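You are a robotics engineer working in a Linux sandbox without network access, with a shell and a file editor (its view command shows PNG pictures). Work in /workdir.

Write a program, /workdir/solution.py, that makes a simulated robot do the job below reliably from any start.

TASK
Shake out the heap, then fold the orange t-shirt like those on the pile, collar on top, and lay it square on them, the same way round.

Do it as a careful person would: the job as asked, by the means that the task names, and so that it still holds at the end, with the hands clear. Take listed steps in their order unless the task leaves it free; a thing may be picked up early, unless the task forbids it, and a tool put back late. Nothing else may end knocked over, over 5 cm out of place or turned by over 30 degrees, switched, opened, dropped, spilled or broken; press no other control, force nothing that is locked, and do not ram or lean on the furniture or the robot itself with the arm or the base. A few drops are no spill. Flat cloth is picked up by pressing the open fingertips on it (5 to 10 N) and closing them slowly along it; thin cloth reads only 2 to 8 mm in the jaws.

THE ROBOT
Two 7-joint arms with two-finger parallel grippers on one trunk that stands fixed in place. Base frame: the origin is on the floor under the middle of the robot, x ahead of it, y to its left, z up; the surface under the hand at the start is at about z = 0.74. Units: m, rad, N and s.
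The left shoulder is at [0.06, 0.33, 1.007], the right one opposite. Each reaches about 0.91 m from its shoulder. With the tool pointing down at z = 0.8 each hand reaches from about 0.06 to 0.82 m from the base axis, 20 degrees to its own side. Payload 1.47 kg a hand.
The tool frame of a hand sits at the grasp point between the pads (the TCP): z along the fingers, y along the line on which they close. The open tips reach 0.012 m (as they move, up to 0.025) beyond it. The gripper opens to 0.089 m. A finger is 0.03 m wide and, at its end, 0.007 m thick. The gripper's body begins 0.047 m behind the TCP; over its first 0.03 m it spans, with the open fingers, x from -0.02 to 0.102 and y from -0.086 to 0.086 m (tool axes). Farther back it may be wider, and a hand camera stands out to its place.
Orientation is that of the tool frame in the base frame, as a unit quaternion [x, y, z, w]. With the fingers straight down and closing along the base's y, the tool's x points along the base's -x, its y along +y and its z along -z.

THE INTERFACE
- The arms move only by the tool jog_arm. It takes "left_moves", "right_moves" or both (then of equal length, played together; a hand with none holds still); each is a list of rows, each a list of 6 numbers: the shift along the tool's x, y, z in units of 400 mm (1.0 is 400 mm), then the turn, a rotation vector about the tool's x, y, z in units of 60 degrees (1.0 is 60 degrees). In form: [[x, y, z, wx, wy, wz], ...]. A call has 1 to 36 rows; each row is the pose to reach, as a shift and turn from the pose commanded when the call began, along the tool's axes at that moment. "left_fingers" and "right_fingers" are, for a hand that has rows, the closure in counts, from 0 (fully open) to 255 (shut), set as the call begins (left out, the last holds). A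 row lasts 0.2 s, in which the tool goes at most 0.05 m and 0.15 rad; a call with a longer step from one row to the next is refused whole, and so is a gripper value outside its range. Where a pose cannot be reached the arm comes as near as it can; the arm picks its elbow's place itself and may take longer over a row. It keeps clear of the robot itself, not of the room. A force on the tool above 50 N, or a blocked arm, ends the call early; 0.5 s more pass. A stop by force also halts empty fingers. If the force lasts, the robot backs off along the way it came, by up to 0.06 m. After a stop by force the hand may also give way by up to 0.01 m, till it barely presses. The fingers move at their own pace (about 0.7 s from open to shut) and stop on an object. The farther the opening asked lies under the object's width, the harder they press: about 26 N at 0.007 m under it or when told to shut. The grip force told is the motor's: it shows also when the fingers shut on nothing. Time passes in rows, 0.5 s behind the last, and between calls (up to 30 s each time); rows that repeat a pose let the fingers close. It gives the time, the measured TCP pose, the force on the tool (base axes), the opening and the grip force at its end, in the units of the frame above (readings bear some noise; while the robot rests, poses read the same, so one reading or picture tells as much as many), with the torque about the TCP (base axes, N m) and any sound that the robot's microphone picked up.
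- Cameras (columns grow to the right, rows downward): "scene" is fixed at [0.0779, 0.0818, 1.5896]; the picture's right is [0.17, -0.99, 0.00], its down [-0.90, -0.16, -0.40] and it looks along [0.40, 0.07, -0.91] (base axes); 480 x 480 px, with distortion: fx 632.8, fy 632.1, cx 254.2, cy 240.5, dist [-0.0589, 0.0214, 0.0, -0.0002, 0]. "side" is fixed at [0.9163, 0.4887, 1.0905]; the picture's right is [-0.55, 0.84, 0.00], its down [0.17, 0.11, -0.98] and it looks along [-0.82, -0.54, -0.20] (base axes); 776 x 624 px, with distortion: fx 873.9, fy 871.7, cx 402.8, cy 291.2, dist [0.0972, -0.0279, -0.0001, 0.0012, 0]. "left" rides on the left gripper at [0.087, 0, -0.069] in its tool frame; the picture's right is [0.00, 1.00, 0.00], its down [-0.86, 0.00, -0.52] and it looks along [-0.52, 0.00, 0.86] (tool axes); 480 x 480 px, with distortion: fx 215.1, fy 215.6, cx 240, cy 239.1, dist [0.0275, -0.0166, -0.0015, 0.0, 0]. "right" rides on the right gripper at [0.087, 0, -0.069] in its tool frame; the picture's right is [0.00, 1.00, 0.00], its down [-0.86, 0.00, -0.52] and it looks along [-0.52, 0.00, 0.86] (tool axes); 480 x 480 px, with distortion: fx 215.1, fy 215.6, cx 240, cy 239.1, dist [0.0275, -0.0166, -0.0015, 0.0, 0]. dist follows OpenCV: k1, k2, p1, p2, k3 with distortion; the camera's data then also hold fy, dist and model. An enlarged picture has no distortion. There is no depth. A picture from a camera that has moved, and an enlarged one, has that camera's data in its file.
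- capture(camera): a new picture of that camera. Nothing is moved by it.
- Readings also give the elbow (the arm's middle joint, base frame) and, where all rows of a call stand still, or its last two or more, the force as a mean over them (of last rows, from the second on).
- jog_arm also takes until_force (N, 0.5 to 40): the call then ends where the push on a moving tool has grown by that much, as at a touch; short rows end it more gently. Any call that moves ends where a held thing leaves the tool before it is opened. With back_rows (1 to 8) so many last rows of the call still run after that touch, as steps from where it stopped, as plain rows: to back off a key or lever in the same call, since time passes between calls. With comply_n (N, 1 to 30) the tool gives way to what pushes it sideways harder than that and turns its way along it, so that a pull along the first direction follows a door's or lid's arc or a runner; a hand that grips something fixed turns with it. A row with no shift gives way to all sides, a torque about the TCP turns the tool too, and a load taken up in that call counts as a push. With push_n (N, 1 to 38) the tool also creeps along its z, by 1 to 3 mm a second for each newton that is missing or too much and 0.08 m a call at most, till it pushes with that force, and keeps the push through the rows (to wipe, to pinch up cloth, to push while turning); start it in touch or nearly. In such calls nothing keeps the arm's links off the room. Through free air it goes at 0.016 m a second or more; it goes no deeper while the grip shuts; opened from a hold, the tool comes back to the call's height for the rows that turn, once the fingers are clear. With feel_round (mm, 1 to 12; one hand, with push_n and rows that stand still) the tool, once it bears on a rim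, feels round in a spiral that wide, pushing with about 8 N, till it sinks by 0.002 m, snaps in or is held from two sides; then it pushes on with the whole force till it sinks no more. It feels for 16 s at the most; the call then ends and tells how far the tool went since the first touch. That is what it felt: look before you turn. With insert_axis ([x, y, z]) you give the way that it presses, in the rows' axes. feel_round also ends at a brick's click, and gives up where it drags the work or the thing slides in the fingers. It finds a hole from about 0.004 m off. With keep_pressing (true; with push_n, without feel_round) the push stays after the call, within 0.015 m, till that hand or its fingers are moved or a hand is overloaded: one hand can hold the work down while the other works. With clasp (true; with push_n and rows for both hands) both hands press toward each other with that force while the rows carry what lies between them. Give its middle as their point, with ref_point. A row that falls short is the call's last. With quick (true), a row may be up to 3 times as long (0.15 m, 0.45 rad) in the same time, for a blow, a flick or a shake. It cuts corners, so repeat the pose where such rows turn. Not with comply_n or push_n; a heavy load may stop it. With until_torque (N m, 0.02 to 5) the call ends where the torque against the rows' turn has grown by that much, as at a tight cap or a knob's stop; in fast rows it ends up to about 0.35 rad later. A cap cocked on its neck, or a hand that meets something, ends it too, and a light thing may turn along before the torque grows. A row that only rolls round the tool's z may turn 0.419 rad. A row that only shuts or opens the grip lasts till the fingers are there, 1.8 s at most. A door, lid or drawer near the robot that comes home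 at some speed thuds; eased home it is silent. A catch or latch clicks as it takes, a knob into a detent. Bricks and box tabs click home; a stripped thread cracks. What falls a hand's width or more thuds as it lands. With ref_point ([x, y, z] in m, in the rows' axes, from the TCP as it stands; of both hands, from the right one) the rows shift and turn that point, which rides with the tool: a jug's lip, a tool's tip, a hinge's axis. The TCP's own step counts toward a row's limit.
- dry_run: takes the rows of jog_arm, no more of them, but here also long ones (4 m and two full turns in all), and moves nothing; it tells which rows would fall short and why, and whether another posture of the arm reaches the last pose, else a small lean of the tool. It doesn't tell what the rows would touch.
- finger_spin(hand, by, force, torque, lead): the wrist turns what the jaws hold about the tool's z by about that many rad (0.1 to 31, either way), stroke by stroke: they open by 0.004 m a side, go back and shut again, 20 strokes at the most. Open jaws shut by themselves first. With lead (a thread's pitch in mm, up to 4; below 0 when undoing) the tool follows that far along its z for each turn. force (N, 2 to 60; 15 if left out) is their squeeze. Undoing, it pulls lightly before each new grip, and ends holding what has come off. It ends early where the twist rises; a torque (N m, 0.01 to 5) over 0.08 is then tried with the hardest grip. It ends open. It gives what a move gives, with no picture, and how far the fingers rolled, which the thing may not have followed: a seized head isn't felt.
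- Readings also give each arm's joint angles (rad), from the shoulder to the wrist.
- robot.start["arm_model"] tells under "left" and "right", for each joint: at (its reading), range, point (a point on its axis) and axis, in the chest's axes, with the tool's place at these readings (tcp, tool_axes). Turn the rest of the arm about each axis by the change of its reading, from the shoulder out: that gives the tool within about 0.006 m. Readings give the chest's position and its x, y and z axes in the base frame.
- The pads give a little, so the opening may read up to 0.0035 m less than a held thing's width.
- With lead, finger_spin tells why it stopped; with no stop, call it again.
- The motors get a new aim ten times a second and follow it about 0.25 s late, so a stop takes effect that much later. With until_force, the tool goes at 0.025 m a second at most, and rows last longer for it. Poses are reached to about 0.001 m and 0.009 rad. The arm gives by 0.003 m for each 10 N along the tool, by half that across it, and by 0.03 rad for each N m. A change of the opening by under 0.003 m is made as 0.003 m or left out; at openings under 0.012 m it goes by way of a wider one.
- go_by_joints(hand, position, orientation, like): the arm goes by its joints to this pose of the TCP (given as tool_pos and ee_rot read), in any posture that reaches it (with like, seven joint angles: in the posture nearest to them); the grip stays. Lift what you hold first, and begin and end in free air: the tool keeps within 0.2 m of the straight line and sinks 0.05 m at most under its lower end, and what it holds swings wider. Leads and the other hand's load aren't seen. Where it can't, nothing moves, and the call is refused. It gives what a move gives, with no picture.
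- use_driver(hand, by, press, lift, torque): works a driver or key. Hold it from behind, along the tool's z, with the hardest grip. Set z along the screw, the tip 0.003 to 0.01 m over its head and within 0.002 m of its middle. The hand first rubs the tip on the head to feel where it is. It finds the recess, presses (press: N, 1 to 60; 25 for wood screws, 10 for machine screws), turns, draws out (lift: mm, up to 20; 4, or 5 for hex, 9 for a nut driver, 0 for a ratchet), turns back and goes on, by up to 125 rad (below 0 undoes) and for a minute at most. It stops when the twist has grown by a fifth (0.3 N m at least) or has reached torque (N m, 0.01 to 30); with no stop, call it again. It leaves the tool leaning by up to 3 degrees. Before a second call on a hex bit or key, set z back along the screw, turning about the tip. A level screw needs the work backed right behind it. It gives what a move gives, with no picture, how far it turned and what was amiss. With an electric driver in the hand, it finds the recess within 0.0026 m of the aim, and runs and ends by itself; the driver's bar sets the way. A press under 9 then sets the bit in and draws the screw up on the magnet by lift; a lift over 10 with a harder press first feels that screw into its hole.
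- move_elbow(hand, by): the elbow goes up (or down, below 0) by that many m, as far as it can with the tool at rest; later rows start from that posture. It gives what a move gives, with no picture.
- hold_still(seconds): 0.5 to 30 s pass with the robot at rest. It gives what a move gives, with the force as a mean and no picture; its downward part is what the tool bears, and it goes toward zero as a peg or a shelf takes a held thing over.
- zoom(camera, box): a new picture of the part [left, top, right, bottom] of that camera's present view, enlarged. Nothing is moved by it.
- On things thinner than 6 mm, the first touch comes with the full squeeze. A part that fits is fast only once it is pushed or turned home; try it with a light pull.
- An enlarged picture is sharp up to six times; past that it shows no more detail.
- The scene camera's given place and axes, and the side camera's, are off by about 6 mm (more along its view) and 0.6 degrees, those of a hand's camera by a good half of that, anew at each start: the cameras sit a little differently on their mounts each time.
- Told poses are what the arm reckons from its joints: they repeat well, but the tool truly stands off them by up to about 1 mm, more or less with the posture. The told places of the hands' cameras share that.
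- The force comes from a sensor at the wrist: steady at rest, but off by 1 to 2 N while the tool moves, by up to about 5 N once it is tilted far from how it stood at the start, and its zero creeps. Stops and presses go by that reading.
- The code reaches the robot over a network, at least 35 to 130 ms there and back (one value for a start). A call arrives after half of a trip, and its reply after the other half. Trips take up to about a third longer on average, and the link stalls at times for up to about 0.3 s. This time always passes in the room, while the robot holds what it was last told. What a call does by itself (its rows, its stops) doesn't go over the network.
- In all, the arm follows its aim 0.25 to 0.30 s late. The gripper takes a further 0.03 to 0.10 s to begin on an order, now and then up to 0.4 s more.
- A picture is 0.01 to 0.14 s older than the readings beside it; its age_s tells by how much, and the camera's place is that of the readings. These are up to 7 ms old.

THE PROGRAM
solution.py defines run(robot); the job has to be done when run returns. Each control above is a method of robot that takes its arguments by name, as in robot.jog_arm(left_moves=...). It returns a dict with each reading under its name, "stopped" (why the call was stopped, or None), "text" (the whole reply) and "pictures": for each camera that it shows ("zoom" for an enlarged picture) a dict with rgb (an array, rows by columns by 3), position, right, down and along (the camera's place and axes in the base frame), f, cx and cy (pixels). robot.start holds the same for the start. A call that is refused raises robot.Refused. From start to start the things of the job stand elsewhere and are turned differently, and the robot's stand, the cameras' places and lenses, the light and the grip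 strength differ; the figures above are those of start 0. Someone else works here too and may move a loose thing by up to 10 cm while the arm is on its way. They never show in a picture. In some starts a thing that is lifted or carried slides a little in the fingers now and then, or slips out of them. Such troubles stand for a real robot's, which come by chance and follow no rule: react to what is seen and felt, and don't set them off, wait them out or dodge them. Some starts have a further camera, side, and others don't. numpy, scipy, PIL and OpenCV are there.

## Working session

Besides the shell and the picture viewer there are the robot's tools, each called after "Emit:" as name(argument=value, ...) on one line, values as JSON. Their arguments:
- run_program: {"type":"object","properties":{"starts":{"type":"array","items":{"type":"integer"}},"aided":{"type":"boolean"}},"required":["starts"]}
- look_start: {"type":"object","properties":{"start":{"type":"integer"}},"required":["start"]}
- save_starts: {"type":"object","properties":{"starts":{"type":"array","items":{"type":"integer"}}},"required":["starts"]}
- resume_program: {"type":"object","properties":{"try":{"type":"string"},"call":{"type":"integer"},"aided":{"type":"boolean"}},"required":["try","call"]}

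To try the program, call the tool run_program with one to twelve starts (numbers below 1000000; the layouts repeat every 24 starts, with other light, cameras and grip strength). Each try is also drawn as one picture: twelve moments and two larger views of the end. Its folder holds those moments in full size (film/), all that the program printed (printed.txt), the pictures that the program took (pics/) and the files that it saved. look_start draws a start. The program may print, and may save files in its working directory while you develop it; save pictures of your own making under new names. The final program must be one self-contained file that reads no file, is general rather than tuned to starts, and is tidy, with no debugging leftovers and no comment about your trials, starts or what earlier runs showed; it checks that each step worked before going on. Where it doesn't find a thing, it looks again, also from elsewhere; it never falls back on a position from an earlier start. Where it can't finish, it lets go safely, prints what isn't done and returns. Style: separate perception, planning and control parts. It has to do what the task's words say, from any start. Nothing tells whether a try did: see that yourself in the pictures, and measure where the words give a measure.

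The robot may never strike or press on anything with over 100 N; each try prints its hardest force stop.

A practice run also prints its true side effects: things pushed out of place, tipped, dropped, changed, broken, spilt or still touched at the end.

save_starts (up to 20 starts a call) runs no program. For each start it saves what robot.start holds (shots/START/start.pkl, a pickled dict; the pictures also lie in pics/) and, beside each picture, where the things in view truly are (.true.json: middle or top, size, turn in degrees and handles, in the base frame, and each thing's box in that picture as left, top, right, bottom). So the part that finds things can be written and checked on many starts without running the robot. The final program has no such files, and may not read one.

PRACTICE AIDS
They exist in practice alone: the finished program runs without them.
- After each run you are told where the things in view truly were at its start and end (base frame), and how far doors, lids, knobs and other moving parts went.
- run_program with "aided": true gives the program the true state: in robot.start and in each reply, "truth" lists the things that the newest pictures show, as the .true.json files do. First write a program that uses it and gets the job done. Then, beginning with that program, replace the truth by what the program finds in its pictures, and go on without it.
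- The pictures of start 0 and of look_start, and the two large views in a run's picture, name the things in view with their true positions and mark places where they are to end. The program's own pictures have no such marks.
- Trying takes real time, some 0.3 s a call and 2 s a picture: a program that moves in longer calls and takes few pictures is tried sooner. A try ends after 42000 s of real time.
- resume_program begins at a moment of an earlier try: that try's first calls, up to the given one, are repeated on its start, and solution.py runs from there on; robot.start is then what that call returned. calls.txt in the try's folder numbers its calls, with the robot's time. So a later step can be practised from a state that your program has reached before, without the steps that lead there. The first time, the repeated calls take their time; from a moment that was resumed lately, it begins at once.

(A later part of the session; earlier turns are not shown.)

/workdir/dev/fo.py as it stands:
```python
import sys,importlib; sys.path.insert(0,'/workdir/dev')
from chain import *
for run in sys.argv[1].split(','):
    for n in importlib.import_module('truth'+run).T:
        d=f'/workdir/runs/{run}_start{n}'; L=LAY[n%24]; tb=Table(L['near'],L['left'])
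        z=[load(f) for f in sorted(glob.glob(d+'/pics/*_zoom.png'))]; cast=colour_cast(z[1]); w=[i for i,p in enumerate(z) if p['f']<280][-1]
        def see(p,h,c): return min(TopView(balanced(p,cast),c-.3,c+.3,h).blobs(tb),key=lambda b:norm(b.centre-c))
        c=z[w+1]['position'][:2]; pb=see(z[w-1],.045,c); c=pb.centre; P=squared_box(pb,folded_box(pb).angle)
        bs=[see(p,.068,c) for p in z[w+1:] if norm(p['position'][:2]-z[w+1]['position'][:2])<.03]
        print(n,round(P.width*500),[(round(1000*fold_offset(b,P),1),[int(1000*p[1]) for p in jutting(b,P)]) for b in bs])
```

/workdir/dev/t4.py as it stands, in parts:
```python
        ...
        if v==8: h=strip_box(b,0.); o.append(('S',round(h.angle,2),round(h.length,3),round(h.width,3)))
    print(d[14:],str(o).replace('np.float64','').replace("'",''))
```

View /workdir/view/m.png

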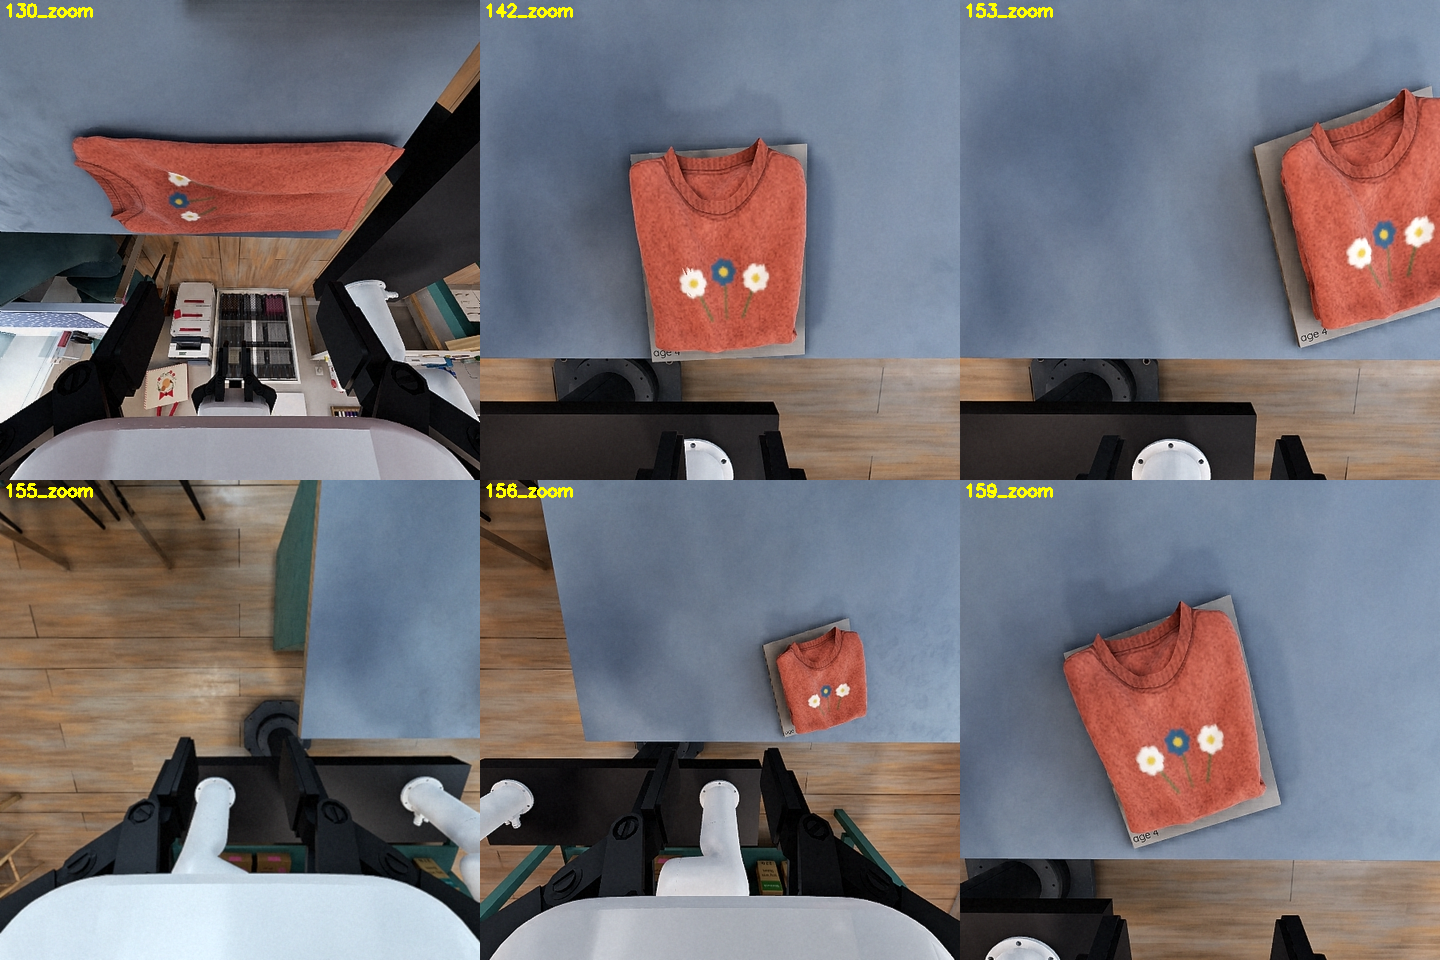

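```bash
cd /workdir && sed -n 129,420p solution.py
```

```text
class TopView:
    """A picture redrawn from straight above on a level plane; rows run along x, columns along y."""

    def __init__(self, picture, low, high, height, cell=0.001):
        self.eye, self.low, self.cell = picture["position"], np.array(low, float), cell
        self.x, self.y = np.meshgrid(*(np.arange(a, b, cell) for a, b in zip(low, high)), indexing="ij")
        rays = np.dstack([self.x, self.y, np.full(self.x.shape, TABLE_Z + height)]) - self.eye
        depth = np.maximum(rays @ picture["along"], 1e-3)
        col = (rays @ picture["right"] / depth * picture["f"] + picture["cx"]).astype("f4")
        row = (rays @ picture["down"] / depth * picture["f"] + picture["cy"]).astype("f4")
        rows, cols = picture["rgb"].shape[:2]
        self.seen = (col > 0) & (col < cols - 1) & (row > 0) & (row < rows - 1)
        self.hidden = np.zeros_like(self.seen)
        smooth = cv2.GaussianBlur(picture["rgb"].astype("f4"), (0, 0), 0.8)
        self.rgb = cv2.remap(smooth, col, row, cv2.INTER_LINEAR)

    def hide(self, outline, height, rim):
        """Leaves out a thing that stands on the table with that outline and height."""
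        top = self.eye[:2] + (outline - self.eye[:2]) / (1 - height / (self.eye[2] - TABLE_Z))
        cells = ((np.vstack([outline, top]) - self.low) / self.cell).round().astype("i4")
        covered = cv2.fillConvexPoly(np.zeros(self.seen.shape, "u1"), cv2.convexHull(cells[:, [1, 0]].copy()), 1)
        if covered.any():
            self.hidden |= ndimage.distance_transform_edt(covered == 0) * self.cell < rim

    def redness(self):
        return (self.rgb[..., 0] - self.rgb[..., 1]) / (self.rgb.sum(2) + 10)

    def on(self, table):
        return self.seen & (self.x > table.near + 0.012) & (self.y < table.left - 0.018)

    def orange_area(self, table):
        """How much of the table is plainly covered by cloth, but for what is left out."""
        return (self.on(table) & ~self.hidden & (self.redness() > 0.14) & (self.rgb[..., 0] > 70)).sum() * self.cell ** 2

    def cloth(self, table, faint):
        """Where the view shows orange cloth. Sunlight bleaches it, and the floor is nearly as red.

        With faint, nearly white highlights count too; that won't do by the pile's board, which is as warm.
        """
        r, g, b = self.rgb.transpose(2, 0, 1)
        red, on_table = self.redness(), self.on(table)
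        sure = on_table & (red > 0.1)
        if not sure.any():
            return sure
        shaded = sure & (r < 245)
        typical = np.median(red[shaded]) if shaded.sum() > 100 else 0.25
        bare = on_table & (r > 200) & (r - b < 32)
        tint = max(0.0, np.median((r - b)[bare])) if bare.sum() > 0.05 * on_table.sum() else 0.0
        least = tint + np.interp(r, (200, 240, 250, 253), (65, 45, 32, 9))
        bleached = (r > 200) & (r - b > np.maximum(least, 0.0 if faint else 0.52 * np.median((r - b)[sure])))
        unlike_floor = (red > 0.6 * typical) & (hue(self.rgb) < np.clip(np.median(hue(self.rgb[sure])) + 0.07, 0.29, 0.37))
        return np.where(on_table, (red > 0.5 * typical) | bleached, self.seen & unlike_floor) & ~self.hidden

    def blobs(self, table, faint=False):
        """The filled patches of orange cloth, largest first."""
        cloth = ndimage.binary_opening(self.cloth(table, faint), iterations=2)
        cloth = ndimage.binary_closing(cloth, iterations=max(1, round(0.004 / self.cell)))
        labels, count = ndimage.label(ndimage.binary_fill_holes(cloth))
        sizes = np.bincount(labels.ravel(), minlength=count + 1)[1:] * self.cell ** 2
        masks = [labels == k + 1 for k in np.argsort(-sizes) if sizes[k] >= 0.008]
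        return [Blob(self, mask) for mask in masks if hue(self.rgb[mask].mean(0)) < 0.58]


class Blob:
    """One patch of cloth: its points, its area, the area of its print and its outline, anticlockwise."""

    def __init__(self, view, mask):
        self.points = np.column_stack([view.x[mask], view.y[mask]])
        self.centre = self.points.mean(0)
        self.area = len(self.points) * view.cell ** 2
        self.printed = (mask & (view.redness() < 0.05)).sum() * view.cell ** 2
        contours = cv2.findContours(mask.astype("u1"), cv2.RETR_EXTERNAL, cv2.CHAIN_APPROX_NONE)[0]
        self.outline = view.low + max(contours, key=len)[:, 0, ::-1] * view.cell

    def farthest(self, direction):
        return self.outline[(self.outline @ direction).argmax()]


def top_view(picture, place, height=0.005, cell=0.001):
    return TopView(picture, place - 0.35, place + 0.35, height, cell)


def camera_error(straight, sideways):
    """How far a camera misplaces things at yaw 0, from one blob seen whole so and a quarter turn clockwise."""
    difference = straight.centre - sideways.centre
    error = (difference - perp(difference)) / 2
    return error * (norm(error) < 0.015 and abs(sideways.area / straight.area - 1) < 0.025)


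def wide_view(picture):
    return TopView(picture, (0.12, -1.0), (0.95, 0.75), 0.0, 0.003)


def overview(pictures):
    """One wide top view, each half from the hand camera on that side."""
    left, view = map(wide_view, pictures)
    use = left.seen & ((view.y > 0.1) | ~view.seen)
    view.rgb[use] = left.rgb[use]
    view.seen |= use
    return view


def find_table(pictures):
    """The near left corner that best parts the grey top from the floor. What is grey in one picture only lies lower."""
    top = floor = False
    for view in map(wide_view, pictures):
        r, g, b = view.rgb.transpose(2, 0, 1)
        total = r + g + b + 10
        grey = (g - b < 0.025 * total) & (total > 0.35 * np.median(total[view.seen]))
        bare = view.seen & ~((view.redness() > 0.1) & (r - g > 2.2 * (g - b)))
        top, floor = top | bare & grey, floor | bare & ~grey
    inside = np.where(floor, -1, top)[::-1].cumsum(0)[::-1].cumsum(1)
    corner = np.unravel_index(inside.argmax(), inside.shape)
    return Table(view.x[corner], view.y[corner])


def side_line(blob, box, side, start=-0.3, end=0.3):
    """Slope and offset, in the box's frame, of one long side between two parts of its length."""
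    along, across = box.local(blob.outline).T
    stations = np.linspace(start, end, 25) * box.length
    near = abs(along - stations[:, None]) < 0.003
    edge = side * np.where(near, side * across, -np.inf).max(1)
    weight = np.ones(len(edge))
    for _ in range(4):
        line = np.polyfit(stations, edge, 1, w=weight)
        weight = 1 / np.hypot(1, (edge - np.polyval(line, stations)) / 0.004)
    return line


def squared_box(blob, angle, part=0.3):
    """The box between the blob's long sides, which run at about that angle; its corners don't count."""
    for _ in range(2):
        box = box_round(blob.outline, angle)
        angle += np.mean([side_line(blob, box, side)[0] for side in (1, -1)])
    box = box_round(blob.outline, wrap(angle))
    left, right = (side_line(blob, box, side, -part, part)[1] for side in (1, -1))
    along, across = box.local(blob.outline).T
    middle, width = (left + right) / 2, abs(left - right)
    inner = along[abs(across - middle) <= max(0.37 * width, abs(across - middle).min())]
    return Box(box.at((inner.min() + inner.max()) / 2, middle), box.angle, np.ptp(inner), width)


def folded_side(blob, side, angle):
    """The flat box along one side that is folded under, level with the cloth; None if it is untidy."""
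    box = box_round(blob.outline, angle)
    box = box_round(blob.outline, angle + side_line(blob, box, side, -0.4, 0.35)[0])
    offset = side_line(blob, box, side, -0.4, 0.35)[1]
    tidy = box.width / 2 - side * offset < 0.035 and abs(box.angle) < 0.35
    return box.beside(offset)._replace(width=0.0) if tidy else None


def first_fold(blob, width):
    """The box from the collar's middle to the left side, if that is folded under to suit a strip of that width."""
    edge = folded_side(blob, 1, 0.0)
    if edge is None:
        return None
    half = -collar_offset(blob, edge)
    return edge.beside(-half / 2)._replace(width=half) if abs(half - width / 2) < 0.024 else None


def folded_strip(blob, width):
    """The shirt with both sides folded under, if it is about that wide and has its collar in the middle."""
    strip = squared_box(blob, 0.0, 0.2)
    tidy = all(folded_side(blob, side, strip.angle) for side in (1, -1))
    centred = abs(collar_offset(blob, strip)) < 0.024
    return strip if tidy and centred and abs(strip.width - width) < 0.022 else None


def jutting(blob, pile):
    """The places, in the pile's frame, where cloth juts out farthest over the pile's sides."""
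    local = pile.local(blob.outline)
    places = [local[out > out.max() - 0.003].mean(0) for out in (local[:, 1], -local[:, 1])]
    return [place for place in places if 0.01 < abs(place[1]) - pile.width / 2 < 0.05]


def fold_offset(blob, pile):
    """How far the folded end of the shirt lies to the left of the pile's middle line."""
    along, aside = pile.local(blob.outline).T
    end = aside[along < along.min() + 0.25 * pile.length]
    return (end.min() + end.max()) / 2


def lies_neatly(blob, pile):
    """Whether the shirt on the pile keeps to the pile's edges and has its collar in the middle."""
    local, size = pile.local(blob.outline), np.array([pile.length, pile.width])
    flush = (abs(local).max(0) < size / 2 + 0.032).all() and (np.ptp(local, axis=0) < size + 0.04).all()
    return flush and abs(collar_offset(blob, pile)) < 0.2 * pile.width


def folded_box(blob):
    """The box of a folded shirt, headed to its collar: the sloping shoulders leave that end emptier."""
    boxes = [box_round(blob.outline, angle) for angle in np.arange(0, math.pi, 0.02)]
    tightest = min((box for box in boxes if box.length >= box.width), key=lambda box: box.length * box.width)
    box = squared_box(blob, tightest.angle)
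    along = box.local(blob.points)[:, 0] / box.length
    return box._replace(angle=wrap(box.angle + math.pi)) if (along > 0.43).sum() > (along < -0.43).sum() else box


def squareness(blob):
    size = cv2.minAreaRect(blob.outline.astype("f4"))[1]
    return blob.area / (size[0] * size[1])


def corner_at(blob, place):
    """The outline's point at that place, and the heading of the edge that leaves it clockwise."""
    start = np.linalg.norm(blob.outline - place, axis=1).argmin()
    edge = np.roll(blob.outline, -start - 1, axis=0)[::-1][4:35]
    return blob.outline[start], heading(edge[15:].mean(0) - edge[:15].mean(0))


def loose_ends(blob, table, held):
    """The two corners on the table that lie farthest apart, other than the two that were last held."""
    line = blob.outline[::3]
    chord = np.linalg.norm(np.roll(line, 8, axis=0) - np.roll(line, -8, axis=0), axis=1)
    fresh = np.ones(len(line), bool)
    for place in held:
        fresh &= (np.linalg.norm(line - place, axis=1) > 0.1) & (chord < 0.043)
    on_table = (line[:, 0] > table.near + 0.01) & (line[:, 1] < table.left - 0.01)
    apart = np.linalg.norm(line[:, None] - line, axis=2) * (on_table[:, None] & on_table)
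    apart *= np.where(fresh[:, None] | fresh, 1.0, 0.1)
    return [corner_at(blob, line[k]) for k in np.unravel_index(apart.argmax(), apart.shape)]


def cuffs(blob, body):
    return [corner_at(blob, blob.farthest(unit(body.angle + side * 1.3))) for side in (1, -1)]


def find_hem(blob, facing):
    """The hem on that side of the cloth, as a flat box headed into the shirt; None if it isn't laid bare."""
    for _ in range(2):
        first, second = (blob.farthest(facing + 0.8 * side * perp(facing)) for side in (1, -1))
        facing = perp(second - first) / max(norm(second - first), 1e-6)
    hem = Box((first + second) / 2, heading(-facing), 0.0, norm(second - first))
    along, across = hem.local(blob.outline).T
    edge = (abs(across) < hem.width / 2 - 0.03) & (along < 0.08)
    sides = (along > 0.03) & (along < 0.055)
    straight = edge.any() and abs(along[edge]).max() < 0.03
    square = sides.any() and abs(abs(across[sides]) - hem.width / 2).max() < 0.05
    return hem if 0.25 < hem.width < 0.36 and straight and square else None


def collar_point(blob, angle):
    """Midway between the collar's two tips, which end the cloth in about that direction."""
    pairs = [[blob.farthest(unit(angle + tilt + side)) for side in (0.12, -0.12)] for tilt in np.arange(-0.2, 0.21, 0.05)]
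    pairs = [pair for pair in pairs if 0.07 < norm(pair[0] - pair[1]) < 0.13] or pairs
    return max((np.mean(pair, axis=0) for pair in pairs), key=lambda middle: middle @ unit(angle))


def collar_offset(blob, box):
    return box.local(collar_point(blob, box.angle))[1]


def flat_shirt(blob):
    """The body of a shirt that lies flat with its collar far; None if it lies otherwise."""
    hem = find_hem(blob, -X)
    if hem is None:
        return None
    collar = collar_point(blob, hem.angle)
    body = Box((hem.centre + collar) / 2, heading(collar - hem.centre), norm(collar - hem.centre), hem.width)
    waist = np.mean([np.polyval(side_line(blob, body, side, -0.4, -0.05), -body.length / 4) for side in (1, -1)])
    body = body.beside(waist / 1.5)._replace(angle=body.angle - waist / (0.75 * body.length))
    along, across = body.local(blob.outline).T
    shoulders = across[abs(along - 0.27 * body.length) < 0.02]
    spread = len(shoulders) and min(shoulders.max(), -shoulders.min()) > 0.44 * body.width
    return body if spread and body.length > 1.1 * body.width else None


# ---------------------------------------------------------------- planning: the arms

def pose(xy, height, yaw, lean=(0, 0)):
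    return np.array([xy[0], xy[1], TABLE_Z + height, yaw, lean[0], lean[1]], float)


def shifted(p, by=(0, 0), up=0.0):
    return p + [by[0], by[1], up, 0, 0, 0]


def tool_axes(p):
    return turn([p[5], -p[4], 0]) @ turn([0, 0, p[3]]) @ np.diag([1.0, -1.0, -1.0])


def tcp(p):
    return p[:3] - TIP * tool_axes(p)[:, 2]


def wrist(hand, p):
    """The wrist's centre, from the shoulder."""
    fingers = tool_axes(p)[:, 2]
    flange = p[:3] - (0.247 + TIP) * fingers - SHOULDER[hand]
    outward = flange - (flange @ fingers) * fingers
    return flange - 0.076 * outward / max(norm(outward), 1e-6)
```

```bash
cd /workdir && sed -n 420,668p solution.py; python3 -m pyflakes solution.py 2>&1 | head; grep -n "open(\|import os\|pickle\|truth\|print(" solution.py
```

```text
def in_reach(hand, p):
    return norm(wrist(hand, p)) <= 0.632


def span(hand, xy):
    return norm(xy - SHOULDER[hand][:2])


def reaching(hand, p, level=False):
    """The pose with the least added lean that the arm reaches; level keeps both fingertips equally high."""
    limit = 0.622 if level else 0.63
    if norm(wrist(hand, p)) <= limit:
        return p
    out = p[:2] - SHOULDER[hand][:2]
    way = unit(p[3]) * np.sign(unit(p[3]) @ out) if level else out / norm(out)
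    leans = np.arange(0, 0.91 if p[2] < TABLE_Z + 0.12 else 1.31, 0.1)
    spans = np.minimum.accumulate([norm(wrist(hand, p + [0, 0, 0, 0, *way * k])) for k in leans])
    lean = np.interp(-limit, -spans, leans) if spans[-1] < limit else leans[spans.argmin()]
    return p + [0, 0, 0, 0, *way * lean]


def upright_posture(hand, p):
    """Joint angles near those that reach the pose with the elbow straight above the arm."""
    upper, fore = 0.2977, 0.3512
    w = wrist(hand, p)
    far = min(norm(w), upper + fore - 1e-4)
    bend = math.pi - math.acos((upper ** 2 + fore ** 2 - far ** 2) / (2 * upper * fore))
    rise = math.asin(w[2] / norm(w)) + math.acos((upper ** 2 + far ** 2 - fore ** 2) / (2 * upper * far))
    return [-SIDE[hand] * heading(w), 1.394 - rise, 0, bend + 0.4, 0, 1.2, SIDE[hand] * (p[3] - heading(w))]


def touch_pose(xy, yaw, hand):
    return reaching(hand, pose(xy, 0, yaw), level=True)


def view_pose(xy, height, yaw=0.0):
    """Puts the hand's camera about that high above the place."""
    return pose(xy - unit(yaw) * (0.03 + 0.145 * height), height - 0.09, yaw, 0.28 * unit(yaw))


def parked(hand, xy):
    """Out of the other hand's way while that is over the place."""
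    return pose([max(0.42, xy[0] - 0.15), xy[1] + SIDE[hand] * 0.42], 0.3, 0, 0.1 * X)


def ready_poses(grips, first):
    """Above and beside the grips. A hand that has to wait for the first one keeps well away."""
    return {hand: shifted(p, SIDE[hand] * 0.3 * Y - 0.12 * X if first == OTHER[hand] else SIDE[hand] * 0.09 * Y, 0.2)
            for hand, p in grips.items()}


def both(make, *waypoints):
    return {hand: [make(hand, *point) for point in waypoints] for hand in HANDS}


# ---------------------------------------------------------------- planning: the shirt

class Site(NamedTuple):
    """Where on the free part of the table the shirt is worked."""
    sideways: np.ndarray    # the hem's middle after the first shake
    flat: np.ndarray        # the hem's middle after the second
    far: float              # the x at which the hands turn back to lay it there
    strip: float            # the y of the middle line once the sides are folded


def plan_site(table, pile):
    board = pile.corners(BOARD_RIM)[:, 1].max()
    sideways = [max(table.near + 0.185, 0.54), min(max(-0.02, board + 0.33), table.left - 0.055)]
    flat = [max(table.near + 0.035, 0.30), min(max(0.0, board + 0.25), table.left - 0.185)]
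    far = min(flat[0] + 0.46, SHOULDER["left"][0] + math.sqrt(0.85 ** 2 - (0.19 + abs(flat[1])) ** 2))
    return Site(np.array(sideways), np.array(flat), far, min(table.left - 0.11, max(board + 0.14, 0.0)))


def end_grips(ends):
    """Pinches along the edges at two corners. The right hand's camera faces the robot."""
    ends = sorted(ends, key=lambda end: -end[0] @ (0.4 * X + Y))
    grips = {}
    for hand, (corner, edge), facing, inset in zip(HANDS, ends, (-0.5, 2.6), (0.018, 0.005)):
        place = corner + 0.022 * unit(edge) - inset * perp(unit(edge))
        grips[hand] = touch_pose(place, facing + wrap(2 * (edge + math.pi / 2 - facing)) / 2, hand)
    return grips


def too_far(hand, grip):
    """A hand whose camera faces the robot can't pinch leaning."""
    return not in_reach(hand, grip) or math.cos(grip[3]) < 0 and norm(grip[4:]) > 0.2


def lone_grip(place):
    """The nearer hand and its pinch at the place."""
    hand = min(HANDS, key=lambda hand: span(hand, place))
    return hand, touch_pose(place, heading(place - SHOULDER[hand][:2]), hand)


def hung_by_ends(hand, middle, height, turned, half):
    """The hands side by side at turned 0; at 1 the right is far, and the left near and rolled aside."""
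    place = middle + SIDE[hand] * half * unit(math.pi / 2 * (1 + turned))
    lean = 0.3 * X * (1 - turned) - (hand == "left") * 0.5 * Y * turned
    return pose(place, height, 0.2 if hand == "left" else 2.5 - 0.4 * turned, lean)


def sideways_lay(site, middle, half):
    """Turns the hanging shirt by a quarter and lays it to the right, which leaves its hem bare on the left."""
    start = site.sideways + 0.03 * Y
    turning = [(middle + (start - middle) * k, 0.40 - 0.05 * k, k, half - 0.018 * k) for k in np.linspace(0.2, 1, 5)]
    return both(hung_by_ends, *turning, (start, 0.33, 1, half - 0.02), (start - 0.23 * Y, 0.10, 1, half - 0.02),
                (start - 0.26 * Y, 0.04, 1, half - 0.03))


def hem_grips(hem):
    """Pinches at the hem's corners. A hand that reaches far turns so that it can lean, and bears on its near edge."""
    grips = {}
    for hand in HANDS:
        place = hem.at(0.026, SIDE[hand] * (hem.width / 2 - 0.022))
        yaw = hem.angle + math.pi / 2
        if span(hand, place) > 0.72:
            yaw += np.clip(heading(place - SHOULDER[hand][:2]) - yaw, -0.5, 0.5)
        lean = touch_pose(place, yaw, hand)[4:]
        grips[hand] = touch_pose(place + 0.018 * lean / max(norm(lean), 0.15), yaw, hand)
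    return grips


def hung_by_hem(hem, grips):
    """Makes the poses of the hands on the hem as it turns from how it lay (0) to square (1)."""
    def make(hand, middle, height, turned, half):
        angle = hem.angle * (1 - turned)
        aside = (hand == "right") * 0.5 * Y * abs(math.sin(angle))
        lean = X * turned * np.interp(height, (0.05, 0.27), (0, 0.5)) + aside
        return pose(middle + SIDE[hand] * half * perp(unit(angle)), height, grips[hand][3] + angle - hem.angle, lean)
    return make


def flat_lay(site, make, half):
    """Quick rows that swing the shirt out and draw it back along the table, which smooths it."""
    end, y = site.flat
    out = [(site.far - SWING * part, 0.48) for part in (2 / 3, 1 / 3, 0)]
    back = zip(site.far + (end - site.far) * np.array([0, 0.08, 0.22, 0.38, 0.54, 0.69, 0.82, 0.93, 0.99, 1]),
               (0.42, 0.35, 0.28, 0.22, 0.165, 0.12, 0.082, 0.053, 0.03, 0.012))
    return both(make, *((np.array([x, y]), height, 1, half) for x, height in (*out, *back)))


def line_grips(near, far):
    """Pinches at the two ends of a fold line, and the hand that takes the near one."""
    def shared(first):
        return {first: touch_pose(near, heading(far - near), first),
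                OTHER[first]: touch_pose(far, heading(far - near), OTHER[first])}
    first = "left" if far[1] > 0 else "right"
    grips = shared(first)
    if norm(grips[OTHER[first]][4:]) > 0.5 or not all(in_reach(hand, grips[hand]) for hand in HANDS):
        first = OTHER[first]
    return shared(first), first


def tuck_path(grips, first, out, end):
    """Lifts the fold line in over the shirt till the flap hangs free, and lays it back on the flap."""
    along = unit(grips[first][3])

    def make(hand, inward, height):
        place = grips[hand][:2] - out * inward + along * (-0.002 if hand == first else 0.002)
        return pose(place, height, grips[hand][3], grips[hand][4:] - (hand == first) * SIDE[hand] * 0.5 * perp(along))
    return both(make, (0.02, 0.06), (0.08, 0.13), (0.15, 0.155), (0.12, 0.105), (0.07, 0.05), (0.035, 0.032), (end, 0.018))


def tuck_release(hand, grip, first, out, end):
    """The pose in which a hand lets go of the fold, and its way out over the fold's edge."""
    lean = 0.45 if hand == first or out @ Y * SIDE[hand] > 0 else 0.0
    p = pose(grip[:2] - out * (end - 0.002), 0.008 + 0.012 * lean, grip[3], grip[4:] - out * lean)
    away = shifted(grip, SIDE[hand] * 0.05 * Y, 0.1) if hand == first else shifted(grip, SIDE[hand] * 0.38 * Y - 0.12 * X, 0.2)
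    return p, [shifted(p, 0.035 * out, 0.008), shifted(p, 0.035 * out, 0.05), away]


def across(box, hand, along, height, pitch=0.0):
    """One of two hands side by side across the box, their cameras outward and their fingertips inward."""
    side = SIDE[hand]
    lean = pitch * unit(box.angle) - side * HALF_TILT * perp(unit(box.angle))
    return pose(box.at(along, side * HALF_SPAN), height, box.angle + side * (math.pi - pitch * HALF_TILT) / 2, lean)


def pile_lay(pile, top):
    """Draws the doubled shirt onto the pile from the collar's end, the hands pitched as their reach asks."""
    def make(hand, along, height):
        for pitch in np.arange(0.22, 1.0, 0.05):
            if all(norm(wrist(h, across(pile, h, along, top + height, pitch))) < 0.625 for h in HANDS):
                break
        return across(pile, hand, along, top + height, pitch)
    end = pile.length / 2
    return both(make, (end, 0.25), (end + 0.012, 0.215), (0.05, 0.15), (0.044 - end, 0.04), (0.017 - end, 0.022))


def nudge_path(pile, top, place):
    """Poses above, beside and inside cloth that juts out at the place. It springs back, so they go a little too far."""
    side, jut = math.copysign(1, place[1]), abs(place[1]) - pile.width / 2
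    lean = -0.15 * side * perp(unit(pile.angle))

    def make(along, out):
        p = pose(pile.at(along, side * (out + 0.015)), top + 0.003, pile.angle + side * math.pi / 2, lean)
        return reaching("right", p, level=True)
    along, clear = 0.72 * place[0], abs(place[1]) + 0.018
    while not in_reach("right", make(along, clear)) and along > 0:
        along -= 0.005
    return shifted(make(along, clear), up=0.1), make(along, clear), make(along, pile.width / 2 - 0.005 - 0.35 * jut)


# ---------------------------------------------------------------- planning: the pile

def awkwardness(pile, top):
    """How far the left arm has to pitch, overreach and twist to lay a shirt on the pile."""
    far = across(pile, "left", pile.length / 2 + 0.012, top + 0.215, 0.6)
    near = across(pile, "left", -pile.length / 2, top)
    twist = near[3] - heading(near[:2] - SHOULDER["left"][:2])
    return 6 * max(0.0, norm(wrist("left", far)) - 0.625) + max(0.0, twist - 2.95)


def push_offset(pile, goal):
    """Where along the board's side a push from the pile to the goal bears, and how aslant it is."""
    swing = goal.angle - pile.angle
    forward, sideways = Box(pile.centre, pile.angle + swing / 2).local(goal.centre)
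    slant = forward / max(abs(sideways), 0.01)
    return 0.15 ** 2 * swing / math.copysign(max(abs(sideways), 0.01), sideways) - (pile.width / 2 + BOARD_RIM) * slant, slant


def pile_aside(pile, table):
    """A place for the pile that leaves room for the shirt and from which it can be pushed back; else its own."""
    excess = pile.corners(BOARD_RIM)[:, 1].max() - min(table.left - 0.37, -0.19)
    goal = pile._replace(centre=pile.centre - (excess + 0.04) * Y)
    return goal if excess > 0 and in_reach("right", reaching("right", push_path(goal, pile)(0, 0.02), level=True)) else pile


def pile_stand(pile, home, top, strip, table):
    """The place for the pile, clear of the strip and one push from here and from home, that suits both hands best."""
    best, least = pile, awkwardness(pile, top)
    limit = strip.corners()[:, 1].min() - 0.015
    for distance, way, swing in itertools.product(np.arange(0.05, 0.4, 0.015), np.arange(-0.6, 0.81, 0.1),
                                                  np.arange(-0.3, 0.31, 0.075)):
        goal = pile._replace(centre=pile.centre + distance * perp(unit(way)), angle=pile.angle + swing)
        offset, slant = push_offset(pile, goal)
        slant = max(abs(slant), abs(push_offset(goal, home)[1]))
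        board = goal.corners(BOARD_RIM)
        if abs(offset) < 0.07 and slant < 0.4 and board[:, 1].max() < limit and board[:, 0].min() > table.near:
            cost = awkwardness(goal, top) + 0.02 + 0.3 * distance + 0.15 * abs(swing) + 0.1 * slant
            if cost < least:
                best, least = goal, cost
    return best


def push_path(pile, goal):
    """Makes the poses of two open fingers that push the board's side, on the line of the push."""
python3.13: No module named pyflakes
1150:            print("A step did not work:", why)
1170:    print("Not done: " + "; ".join(undone) if undone else "The shirt lies folded on the pile.")
```

```bash
cd /workdir && cmp solution.py dev/main_048.py
```

```text
(no output)
```

Emit:
run_program(starts=[216000,216001,216002,216003,216005,216006,216008,216011,216013,216019,216021,216022])

```text
start 216000: the program ran to its end; ended at 261 s after 117 calls; force stops 0; side effects: none; picture: runs/049_start216000/film.png
truly, at the start (base frame, m): orange t-shirt middle [0.394, 0.091, 0.772], its own corners (two of the hem, then the upper outer ends) [[0.414, 0.014, 0.741], [0.392, 0.084, 0.741], [0.482, 0.158, 0.741], [0.329, 0.023, 0.741]], the middle of its top edge [0.401, 0.178, 0.745], 21% lying open; folded orange t-shirt middle [0.497, -0.347, 0.783], turned -79.0 degrees; folded orange t-shirt middle [0.495, -0.351, 0.762], turned -80.0 degrees
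truly, at the end (base frame, m): orange t-shirt middle [0.486, -0.335, 0.808], its own corners (two of the hem, then the upper outer ends) [[0.564, -0.254, 0.809], [0.598, -0.369, 0.805], [0.526, -0.303, 0.82], [0.503, -0.338, 0.804]], the middle of its top edge [0.593, -0.311, 0.796], 28% lying open; folded orange t-shirt middle [0.497, -0.335, 0.783], turned -77.0 degrees; folded orange t-shirt middle [0.495, -0.339, 0.762], turned -79.0 degrees; pile board middle [0.491, -0.338, 0.746], turned -78.0 degrees
The shirt lies folded on the pile.

start 216001: the program ran to its end; ended at 284 s after 123 calls; force stops 0; side effects: none; picture: runs/049_start216001/film.png
truly, at the start (base frame, m): orange t-shirt middle [0.583, -0.126, 0.772], its own corners (two of the hem, then the upper outer ends) [[0.59, -0.205, 0.741], [0.579, -0.133, 0.741], [0.68, -0.074, 0.741], [0.507, -0.184, 0.741]], the middle of its top edge [0.603, -0.042, 0.745], 20% lying open
truly, at the end (base frame, m): orange t-shirt middle [0.68, -0.485, 0.808], its own corners (two of the hem, then the upper outer ends) [[0.774, -0.42, 0.8], [0.748, -0.507, 0.823], [0.746, -0.49, 0.813], [0.727, -0.484, 0.803]], the middle of its top edge [0.787, -0.461, 0.796], 28% lying open; folded orange t-shirt middle [0.69, -0.485, 0.783], turned -82.0 degrees; folded orange t-shirt middle [0.688, -0.488, 0.762], turned -83.0 degrees; pile board middle [0.689, -0.476, 0.746], turned -83.0 degrees
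The shirt lies folded on the pile.

start 216002: the program ran to its end; ended at 261 s after 122 calls; force stops 0; side effects: none; picture: runs/049_start216002/film.png
truly, at the start (base frame, m): orange t-shirt middle [0.481, -0.057, 0.772], its own corners (two of the hem, then the upper outer ends) [[0.48, -0.137, 0.741], [0.477, -0.064, 0.741], [0.583, -0.015, 0.741], [0.4, -0.107, 0.741]], the middle of its top edge [0.509, 0.025, 0.745], 21% lying open; folded orange t-shirt middle [0.553, -0.487, 0.783], turned -119.0 degrees; folded orange t-shirt middle [0.549, -0.488, 0.762], turned -120.0 degrees
truly, at the end (base frame, m): orange t-shirt middle [0.541, -0.472, 0.807], its own corners (two of the hem, then the upper outer ends) [[0.651, -0.467, 0.805], [0.603, -0.542, 0.807], [0.602, -0.49, 0.807], [0.557, -0.521, 0.807]], the middle of its top edge [0.638, -0.523, 0.795], 27% lying open; folded orange t-shirt middle [0.553, -0.478, 0.783], turned -118.0 degrees; folded orange t-shirt middle [0.549, -0.48, 0.762], turned -120.0 degrees; pile board middle [0.547, -0.478, 0.746], turned -119.0 degrees
The shirt lies folded on the pile.

start 216003: the program ran to its end; ended at 256 s after 123 calls; force stops 0; side effects: none; picture: runs/049_start216003/film.png
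truly, at the start (base frame, m): orange t-shirt middle [0.5, -0.076, 0.772], its own corners (two of the hem, then the upper outer ends) [[0.508, -0.154, 0.741], [0.496, -0.082, 0.741], [0.596, -0.022, 0.741], [0.425, -0.134, 0.741]], the middle of its top edge [0.518, 0.009, 0.745], 20% lying open; folded orange t-shirt middle [0.505, -0.523, 0.783], turned -102.0 degrees
truly, at the end (base frame, m): orange t-shirt middle [0.496, -0.509, 0.81], its own corners (two of the hem, then the upper outer ends) [[0.598, -0.471, 0.795], [0.571, -0.558, 0.81], [0.54, -0.517, 0.815], [0.526, -0.498, 0.811]], the middle of its top edge [0.603, -0.539, 0.795], 28% lying open; folded orange t-shirt middle [0.506, -0.513, 0.783], turned -101.0 degrees; folded orange t-shirt middle [0.503, -0.515, 0.762], turned -102.0 degrees; pile board middle [0.5, -0.514, 0.746], turned -102.0 degrees
The shirt lies folded on the pile.

start 216005: the program ran to its end; ended at 268 s after 119 calls; force stops 0; side effects: none; picture: runs/049_start216005/film.png
truly, at the start (base frame, m): orange t-shirt middle [0.634, 0.09, 0.772], its own corners (two of the hem, then the upper outer ends) [[0.654, 0.013, 0.741], [0.632, 0.083, 0.741], [0.722, 0.157, 0.741], [0.569, 0.022, 0.741]], the middle of its top edge [0.641, 0.177, 0.745], 21% lying open; folded orange t-shirt middle [0.626, -0.444, 0.783], turned -81.0 degrees
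truly, at the end (base frame, m): orange t-shirt middle [0.615, -0.438, 0.808], its own corners (two of the hem, then the upper outer ends) [[0.703, -0.377, 0.803], [0.708, -0.46, 0.81], [0.651, -0.42, 0.815], [0.662, -0.434, 0.819]], the middle of its top edge [0.726, -0.42, 0.795], 28% lying open; folded orange t-shirt middle [0.625, -0.435, 0.783], turned -80.0 degrees; folded orange t-shirt middle [0.623, -0.438, 0.762], turned -81.0 degrees; pile board middle [0.62, -0.438, 0.746], turned -80.0 degrees
The shirt lies folded on the pile.

start 216006: the program ran to its end; ended at 273 s after 118 calls; force stops 0; side effects: none; picture: runs/049_start216006/film.png
truly, at the start (base frame, m): orange t-shirt middle [0.545, -0.043, 0.772], its own corners (two of the hem, then the upper outer ends) [[0.521, -0.118, 0.741], [0.54, -0.048, 0.741], [0.655, -0.033, 0.741], [0.454, -0.066, 0.741]], the middle of its top edge [0.597, 0.027, 0.745], 20% lying open; folded orange t-shirt middle [0.578, -0.485, 0.783], turned -92.0 degrees; folded orange t-shirt middle [0.575, -0.488, 0.762], turned -94.0 degrees; pile board middle [0.572, -0.488, 0.746], turned -93.0 degrees
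truly, at the end (base frame, m): orange t-shirt middle [0.563, -0.474, 0.809], its own corners (two of the hem, then the upper outer ends) [[0.665, -0.436, 0.8], [0.646, -0.51, 0.814], [0.62, -0.471, 0.82], [0.579, -0.48, 0.806]], the middle of its top edge [0.673, -0.482, 0.795], 28% lying open; folded orange t-shirt middle [0.575, -0.476, 0.783], turned -91.0 degrees; folded orange t-shirt middle [0.573, -0.479, 0.762], turned -93.0 degrees; pile board middle [0.57, -0.478, 0.746], turned -92.0 degrees
The shirt lies folded on the pile.

start 216008: the program ran to its end; ended at 296 s after 132 calls; force stops 0; side effects: none; picture: runs/049_start216008/film.png
truly, at the start (base frame, m): orange t-shirt middle [0.517, -0.058, 0.772], its own corners (two of the hem, then the upper outer ends) [[0.515, -0.138, 0.741], [0.513, -0.065, 0.741], [0.619, -0.017, 0.741], [0.436, -0.107, 0.741]], the middle of its top edge [0.546, 0.024, 0.745], 21% lying open
truly, at the end (base frame, m): orange t-shirt middle [0.526, -0.466, 0.81], its own corners (two of the hem, then the upper outer ends) [[0.582, -0.393, 0.797], [0.624, -0.506, 0.823], [0.577, -0.448, 0.811], [0.581, -0.454, 0.801]], the middle of its top edge [0.631, -0.432, 0.795], 27% lying open; folded orange t-shirt middle [0.536, -0.463, 0.783], turned -70.0 degrees; folded orange t-shirt middle [0.534, -0.467, 0.762], turned -72.0 degrees; pile board middle [0.531, -0.467, 0.746], turned -71.0 degrees
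The shirt lies folded on the pile.

start 216011: the simulator could not run this start; take another

start 216013: the program ran to its end; ended at 270 s after 121 calls; force stops 0; side effects: none; picture: runs/049_start216013/film.png
truly, at the start (base frame, m): orange t-shirt middle [0.509, -0.079, 0.772], its own corners (two of the hem, then the upper outer ends) [[0.543, -0.151, 0.741], [0.508, -0.086, 0.741], [0.582, 0.004, 0.741], [0.458, -0.158, 0.741]], the middle of its top edge [0.499, 0.007, 0.745], 20% lying open; folded orange t-shirt middle [0.551, -0.483, 0.783], turned -114.0 degrees; folded orange t-shirt middle [0.547, -0.485, 0.762], turned -115.0 degrees
truly, at the end (base frame, m): orange t-shirt middle [0.544, -0.469, 0.808], its own corners (two of the hem, then the upper outer ends) [[0.637, -0.471, 0.815], [0.613, -0.549, 0.802], [0.587, -0.466, 0.814], [0.575, -0.493, 0.804]], the middle of its top edge [0.643, -0.517, 0.795], 28% lying open; folded orange t-shirt middle [0.552, -0.474, 0.783], turned -112.0 degrees; folded orange t-shirt middle [0.548, -0.475, 0.762], turned -114.0 degrees; pile board middle [0.546, -0.474, 0.746], turned -113.0 degrees
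The shirt lies folded on the pile.

start 216019: the program ran to its end; ended at 316 s after 141 calls; force stops 0; side effects: none; picture: runs/049_start216019/film.png
truly, at the start (base frame, m): orange t-shirt middle [0.601, 0.385, 0.772], its own corners (two of the hem, then the upper outer ends) [[0.622, 0.308, 0.741], [0.599, 0.378, 0.741], [0.688, 0.453, 0.741], [0.537, 0.316, 0.741]], the middle of its top edge [0.607, 0.472, 0.745], 20% lying open; folded orange t-shirt middle [0.622, -0.086, 0.783], turned -74.0 degrees; folded orange t-shirt middle [0.62, -0.09, 0.762], turned -75.0 degrees; pile board middle [0.617, -0.09, 0.746], turned -75.0 degrees
truly, at the end (base frame, m): orange t-shirt middle [0.602, -0.097, 0.81], its own corners (two of the hem, then the upper outer ends) [[0.68, -0.039, 0.813], [0.694, -0.106, 0.812], [0.645, -0.089, 0.829], [0.642, -0.08, 0.822]], the middle of its top edge [0.701, -0.062, 0.795], 29% lying open; folded orange t-shirt middle [0.611, -0.09, 0.783], turned -73.0 degrees; folded orange t-shirt middle [0.609, -0.094, 0.762], turned -74.0 degrees; pile board middle [0.606, -0.094, 0.746], turned -73.0 degrees
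The shirt lies folded on the pile.

start 216021: the program ran to its end; ended at 276 s after 126 calls; force stops 0; side effects: none; picture: runs/049_start216021/film.png
truly, at the start (base frame, m): orange t-shirt middle [0.475, -0.125, 0.772], its own corners (two of the hem, then the upper outer ends) [[0.479, -0.204, 0.741], [0.471, -0.132, 0.741], [0.573, -0.076, 0.741], [0.398, -0.18, 0.741]], the middle of its top edge [0.497, -0.041, 0.745], 20% lying open
truly, at the end (base frame, m): orange t-shirt middle [0.582, -0.618, 0.807], its own corners (two of the hem, then the upper outer ends) [[0.677, -0.522, 0.806], [0.675, -0.658, 0.814], [0.637, -0.595, 0.808], [0.616, -0.624, 0.802]], the middle of its top edge [0.696, -0.615, 0.795], 28% lying open; pile board middle [0.591, -0.618, 0.746], turned -87.0 degrees
The shirt lies folded on the pile.

start 216022: the simulator could not run this start; take another
```

```bash
cd /workdir && cmp solution.py dev/main_048.py; ls -la runs/049_start216011 runs/049_start216022 2>&1 | head -20; cat > dev/truth049.py <<'E'
T={216000:(('top',.497,-.335,-77),(.593,-.311)),216001:(('top',.69,-.485,-82),(.787,-.461)),216002:(('top',.553,-.478,-118),(.638,-.523)),
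216003:(('top',.506,-.513,-101),(.603,-.539)),216005:(('top',.625,-.435,-80),(.726,-.42)),216006:(('top',.575,-.476,-91),(.673,-.482)),
216008:(('top',.536,-.463,-70),(.631,-.432)),216013:(('top',.552,-.474,-112),(.643,-.517)),216019:(('top',.611,-.09,-73),(.701,-.062)),
216021:(('board',.591,-.618,-87),(.696,-.615))}
E
python3 dev/fo.py 049 | sed 's/np.float64//g'; python3 dev/judge.py 049
```

```text
runs/049_start216011:
total 80
drwxr-xr-x   4 agent agent  4096 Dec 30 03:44 .
drwxr-xr-x 351 agent agent 12288 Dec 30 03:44 ..
drwxr-xr-x   2 agent agent  4096 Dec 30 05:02 .link
drwxr-xr-x   2 agent agent  4096 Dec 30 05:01 pics
-rw-r--r--   1 agent agent     0 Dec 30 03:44 printed.txt
-rw-r--r--   1 agent agent 56653 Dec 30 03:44 solution.py

runs/049_start216022:
total 80
drwxr-xr-x   4 agent agent  4096 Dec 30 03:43 .
drwxr-xr-x 351 agent agent 12288 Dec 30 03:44 ..
drwxr-xr-x   2 agent agent  4096 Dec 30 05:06 .link
drwxr-xr-x   2 agent agent  4096 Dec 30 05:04 pics
-rw-r--r--   1 agent agent     0 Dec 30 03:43 printed.txt
-rw-r--r--   1 agent agent 56653 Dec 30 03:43 solution.py
216000 89 [((-0.2), [])]
216001 89 [((1.8), [101, -108]), ((-1.0), [100]), ((-8.5), [-109])]
216002 89 [((0.2), [-104]), ((-0.4), [])]
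216003 90 [((1.5), [102]), ((1.3), [])]
216005 90 [((-1.6), [-104]), ((-1.5), [])]
216006 89 [((-0.1), [-101]), ((0.3), [])]
216008 89 [((2.4), [101, -103]), ((2.5), [-101]), ((2.5), [-99]), ((2.4), [-99])]
216013 89 [((2.1), [99]), ((1.7), [])]
216019 90 [((-5.0), [-107]), ((-5.1), [-103]), ((-4.8), [-102]), ((-4.8), [-104])]
216021 90 [((1.4), [113, -100]), ((-4.2), [-100]), ((-4.2), [])]
216000 size [229, 194] ends [-123, 106] sides [106, -88] L [93, 98, 104, 103] R [-84, -85, -86, -86] neck [99, 2] turn 2.2 fill 0.9
216001 size [229, 201] ends [-121, 108] sides [102, -99] L [91, 101, 101, 97] R [-90, -95, -98, -96] neck [99, 10] turn -1.3 fill 0.89
216002 size [225, 194] ends [-126, 99] sides [95, -99] L [79, 84, 91, 88] R [-84, -91, -94, -98] neck [96, 0] turn 0.7 fill 0.86
216003 size [228, 198] ends [-117, 111] sides [95, -103] L [86, 91, 93, 94] R [-89, -96, -100, -101] neck [100, -7] turn -0.8 fill 0.89
216005 size [231, 199] ends [-118, 113] sides [98, -101] L [88, 92, 97, 95] R [-100, -100, -100, -97] neck [102, -3] turn 2.0 fill 0.9
216006 size [228, 198] ends [-116, 112] sides [98, -100] L [89, 91, 96, 97] R [-91, -92, -93, -98] neck [98, -4] turn 1.0 fill 0.88
216008 size [226, 196] ends [-110, 115] sides [99, -97] L [90, 94, 98, 97] R [-84, -88, -93, -96] neck [100, -3] turn -1.2 fill 0.89
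216013 size [225, 195] ends [-114, 111] sides [99, -96] L [92, 95, 96, 97] R [-82, -91, -96, -95] neck [100, -6] turn -1.8 fill 0.9
216019 size [225, 202] ends [-116, 108] sides [96, -106] L [83, 91, 94, 96] R [-103, -102, -106, -103] neck [94, 0] turn 1.5 fill 0.89
216021 size [227, 201] ends [-117, 111] sides [100, -101] L [85, 90, 95, 98] R [-94, -98, -100, -98] neck [99, -5] turn 2.7 fill 0.89
```

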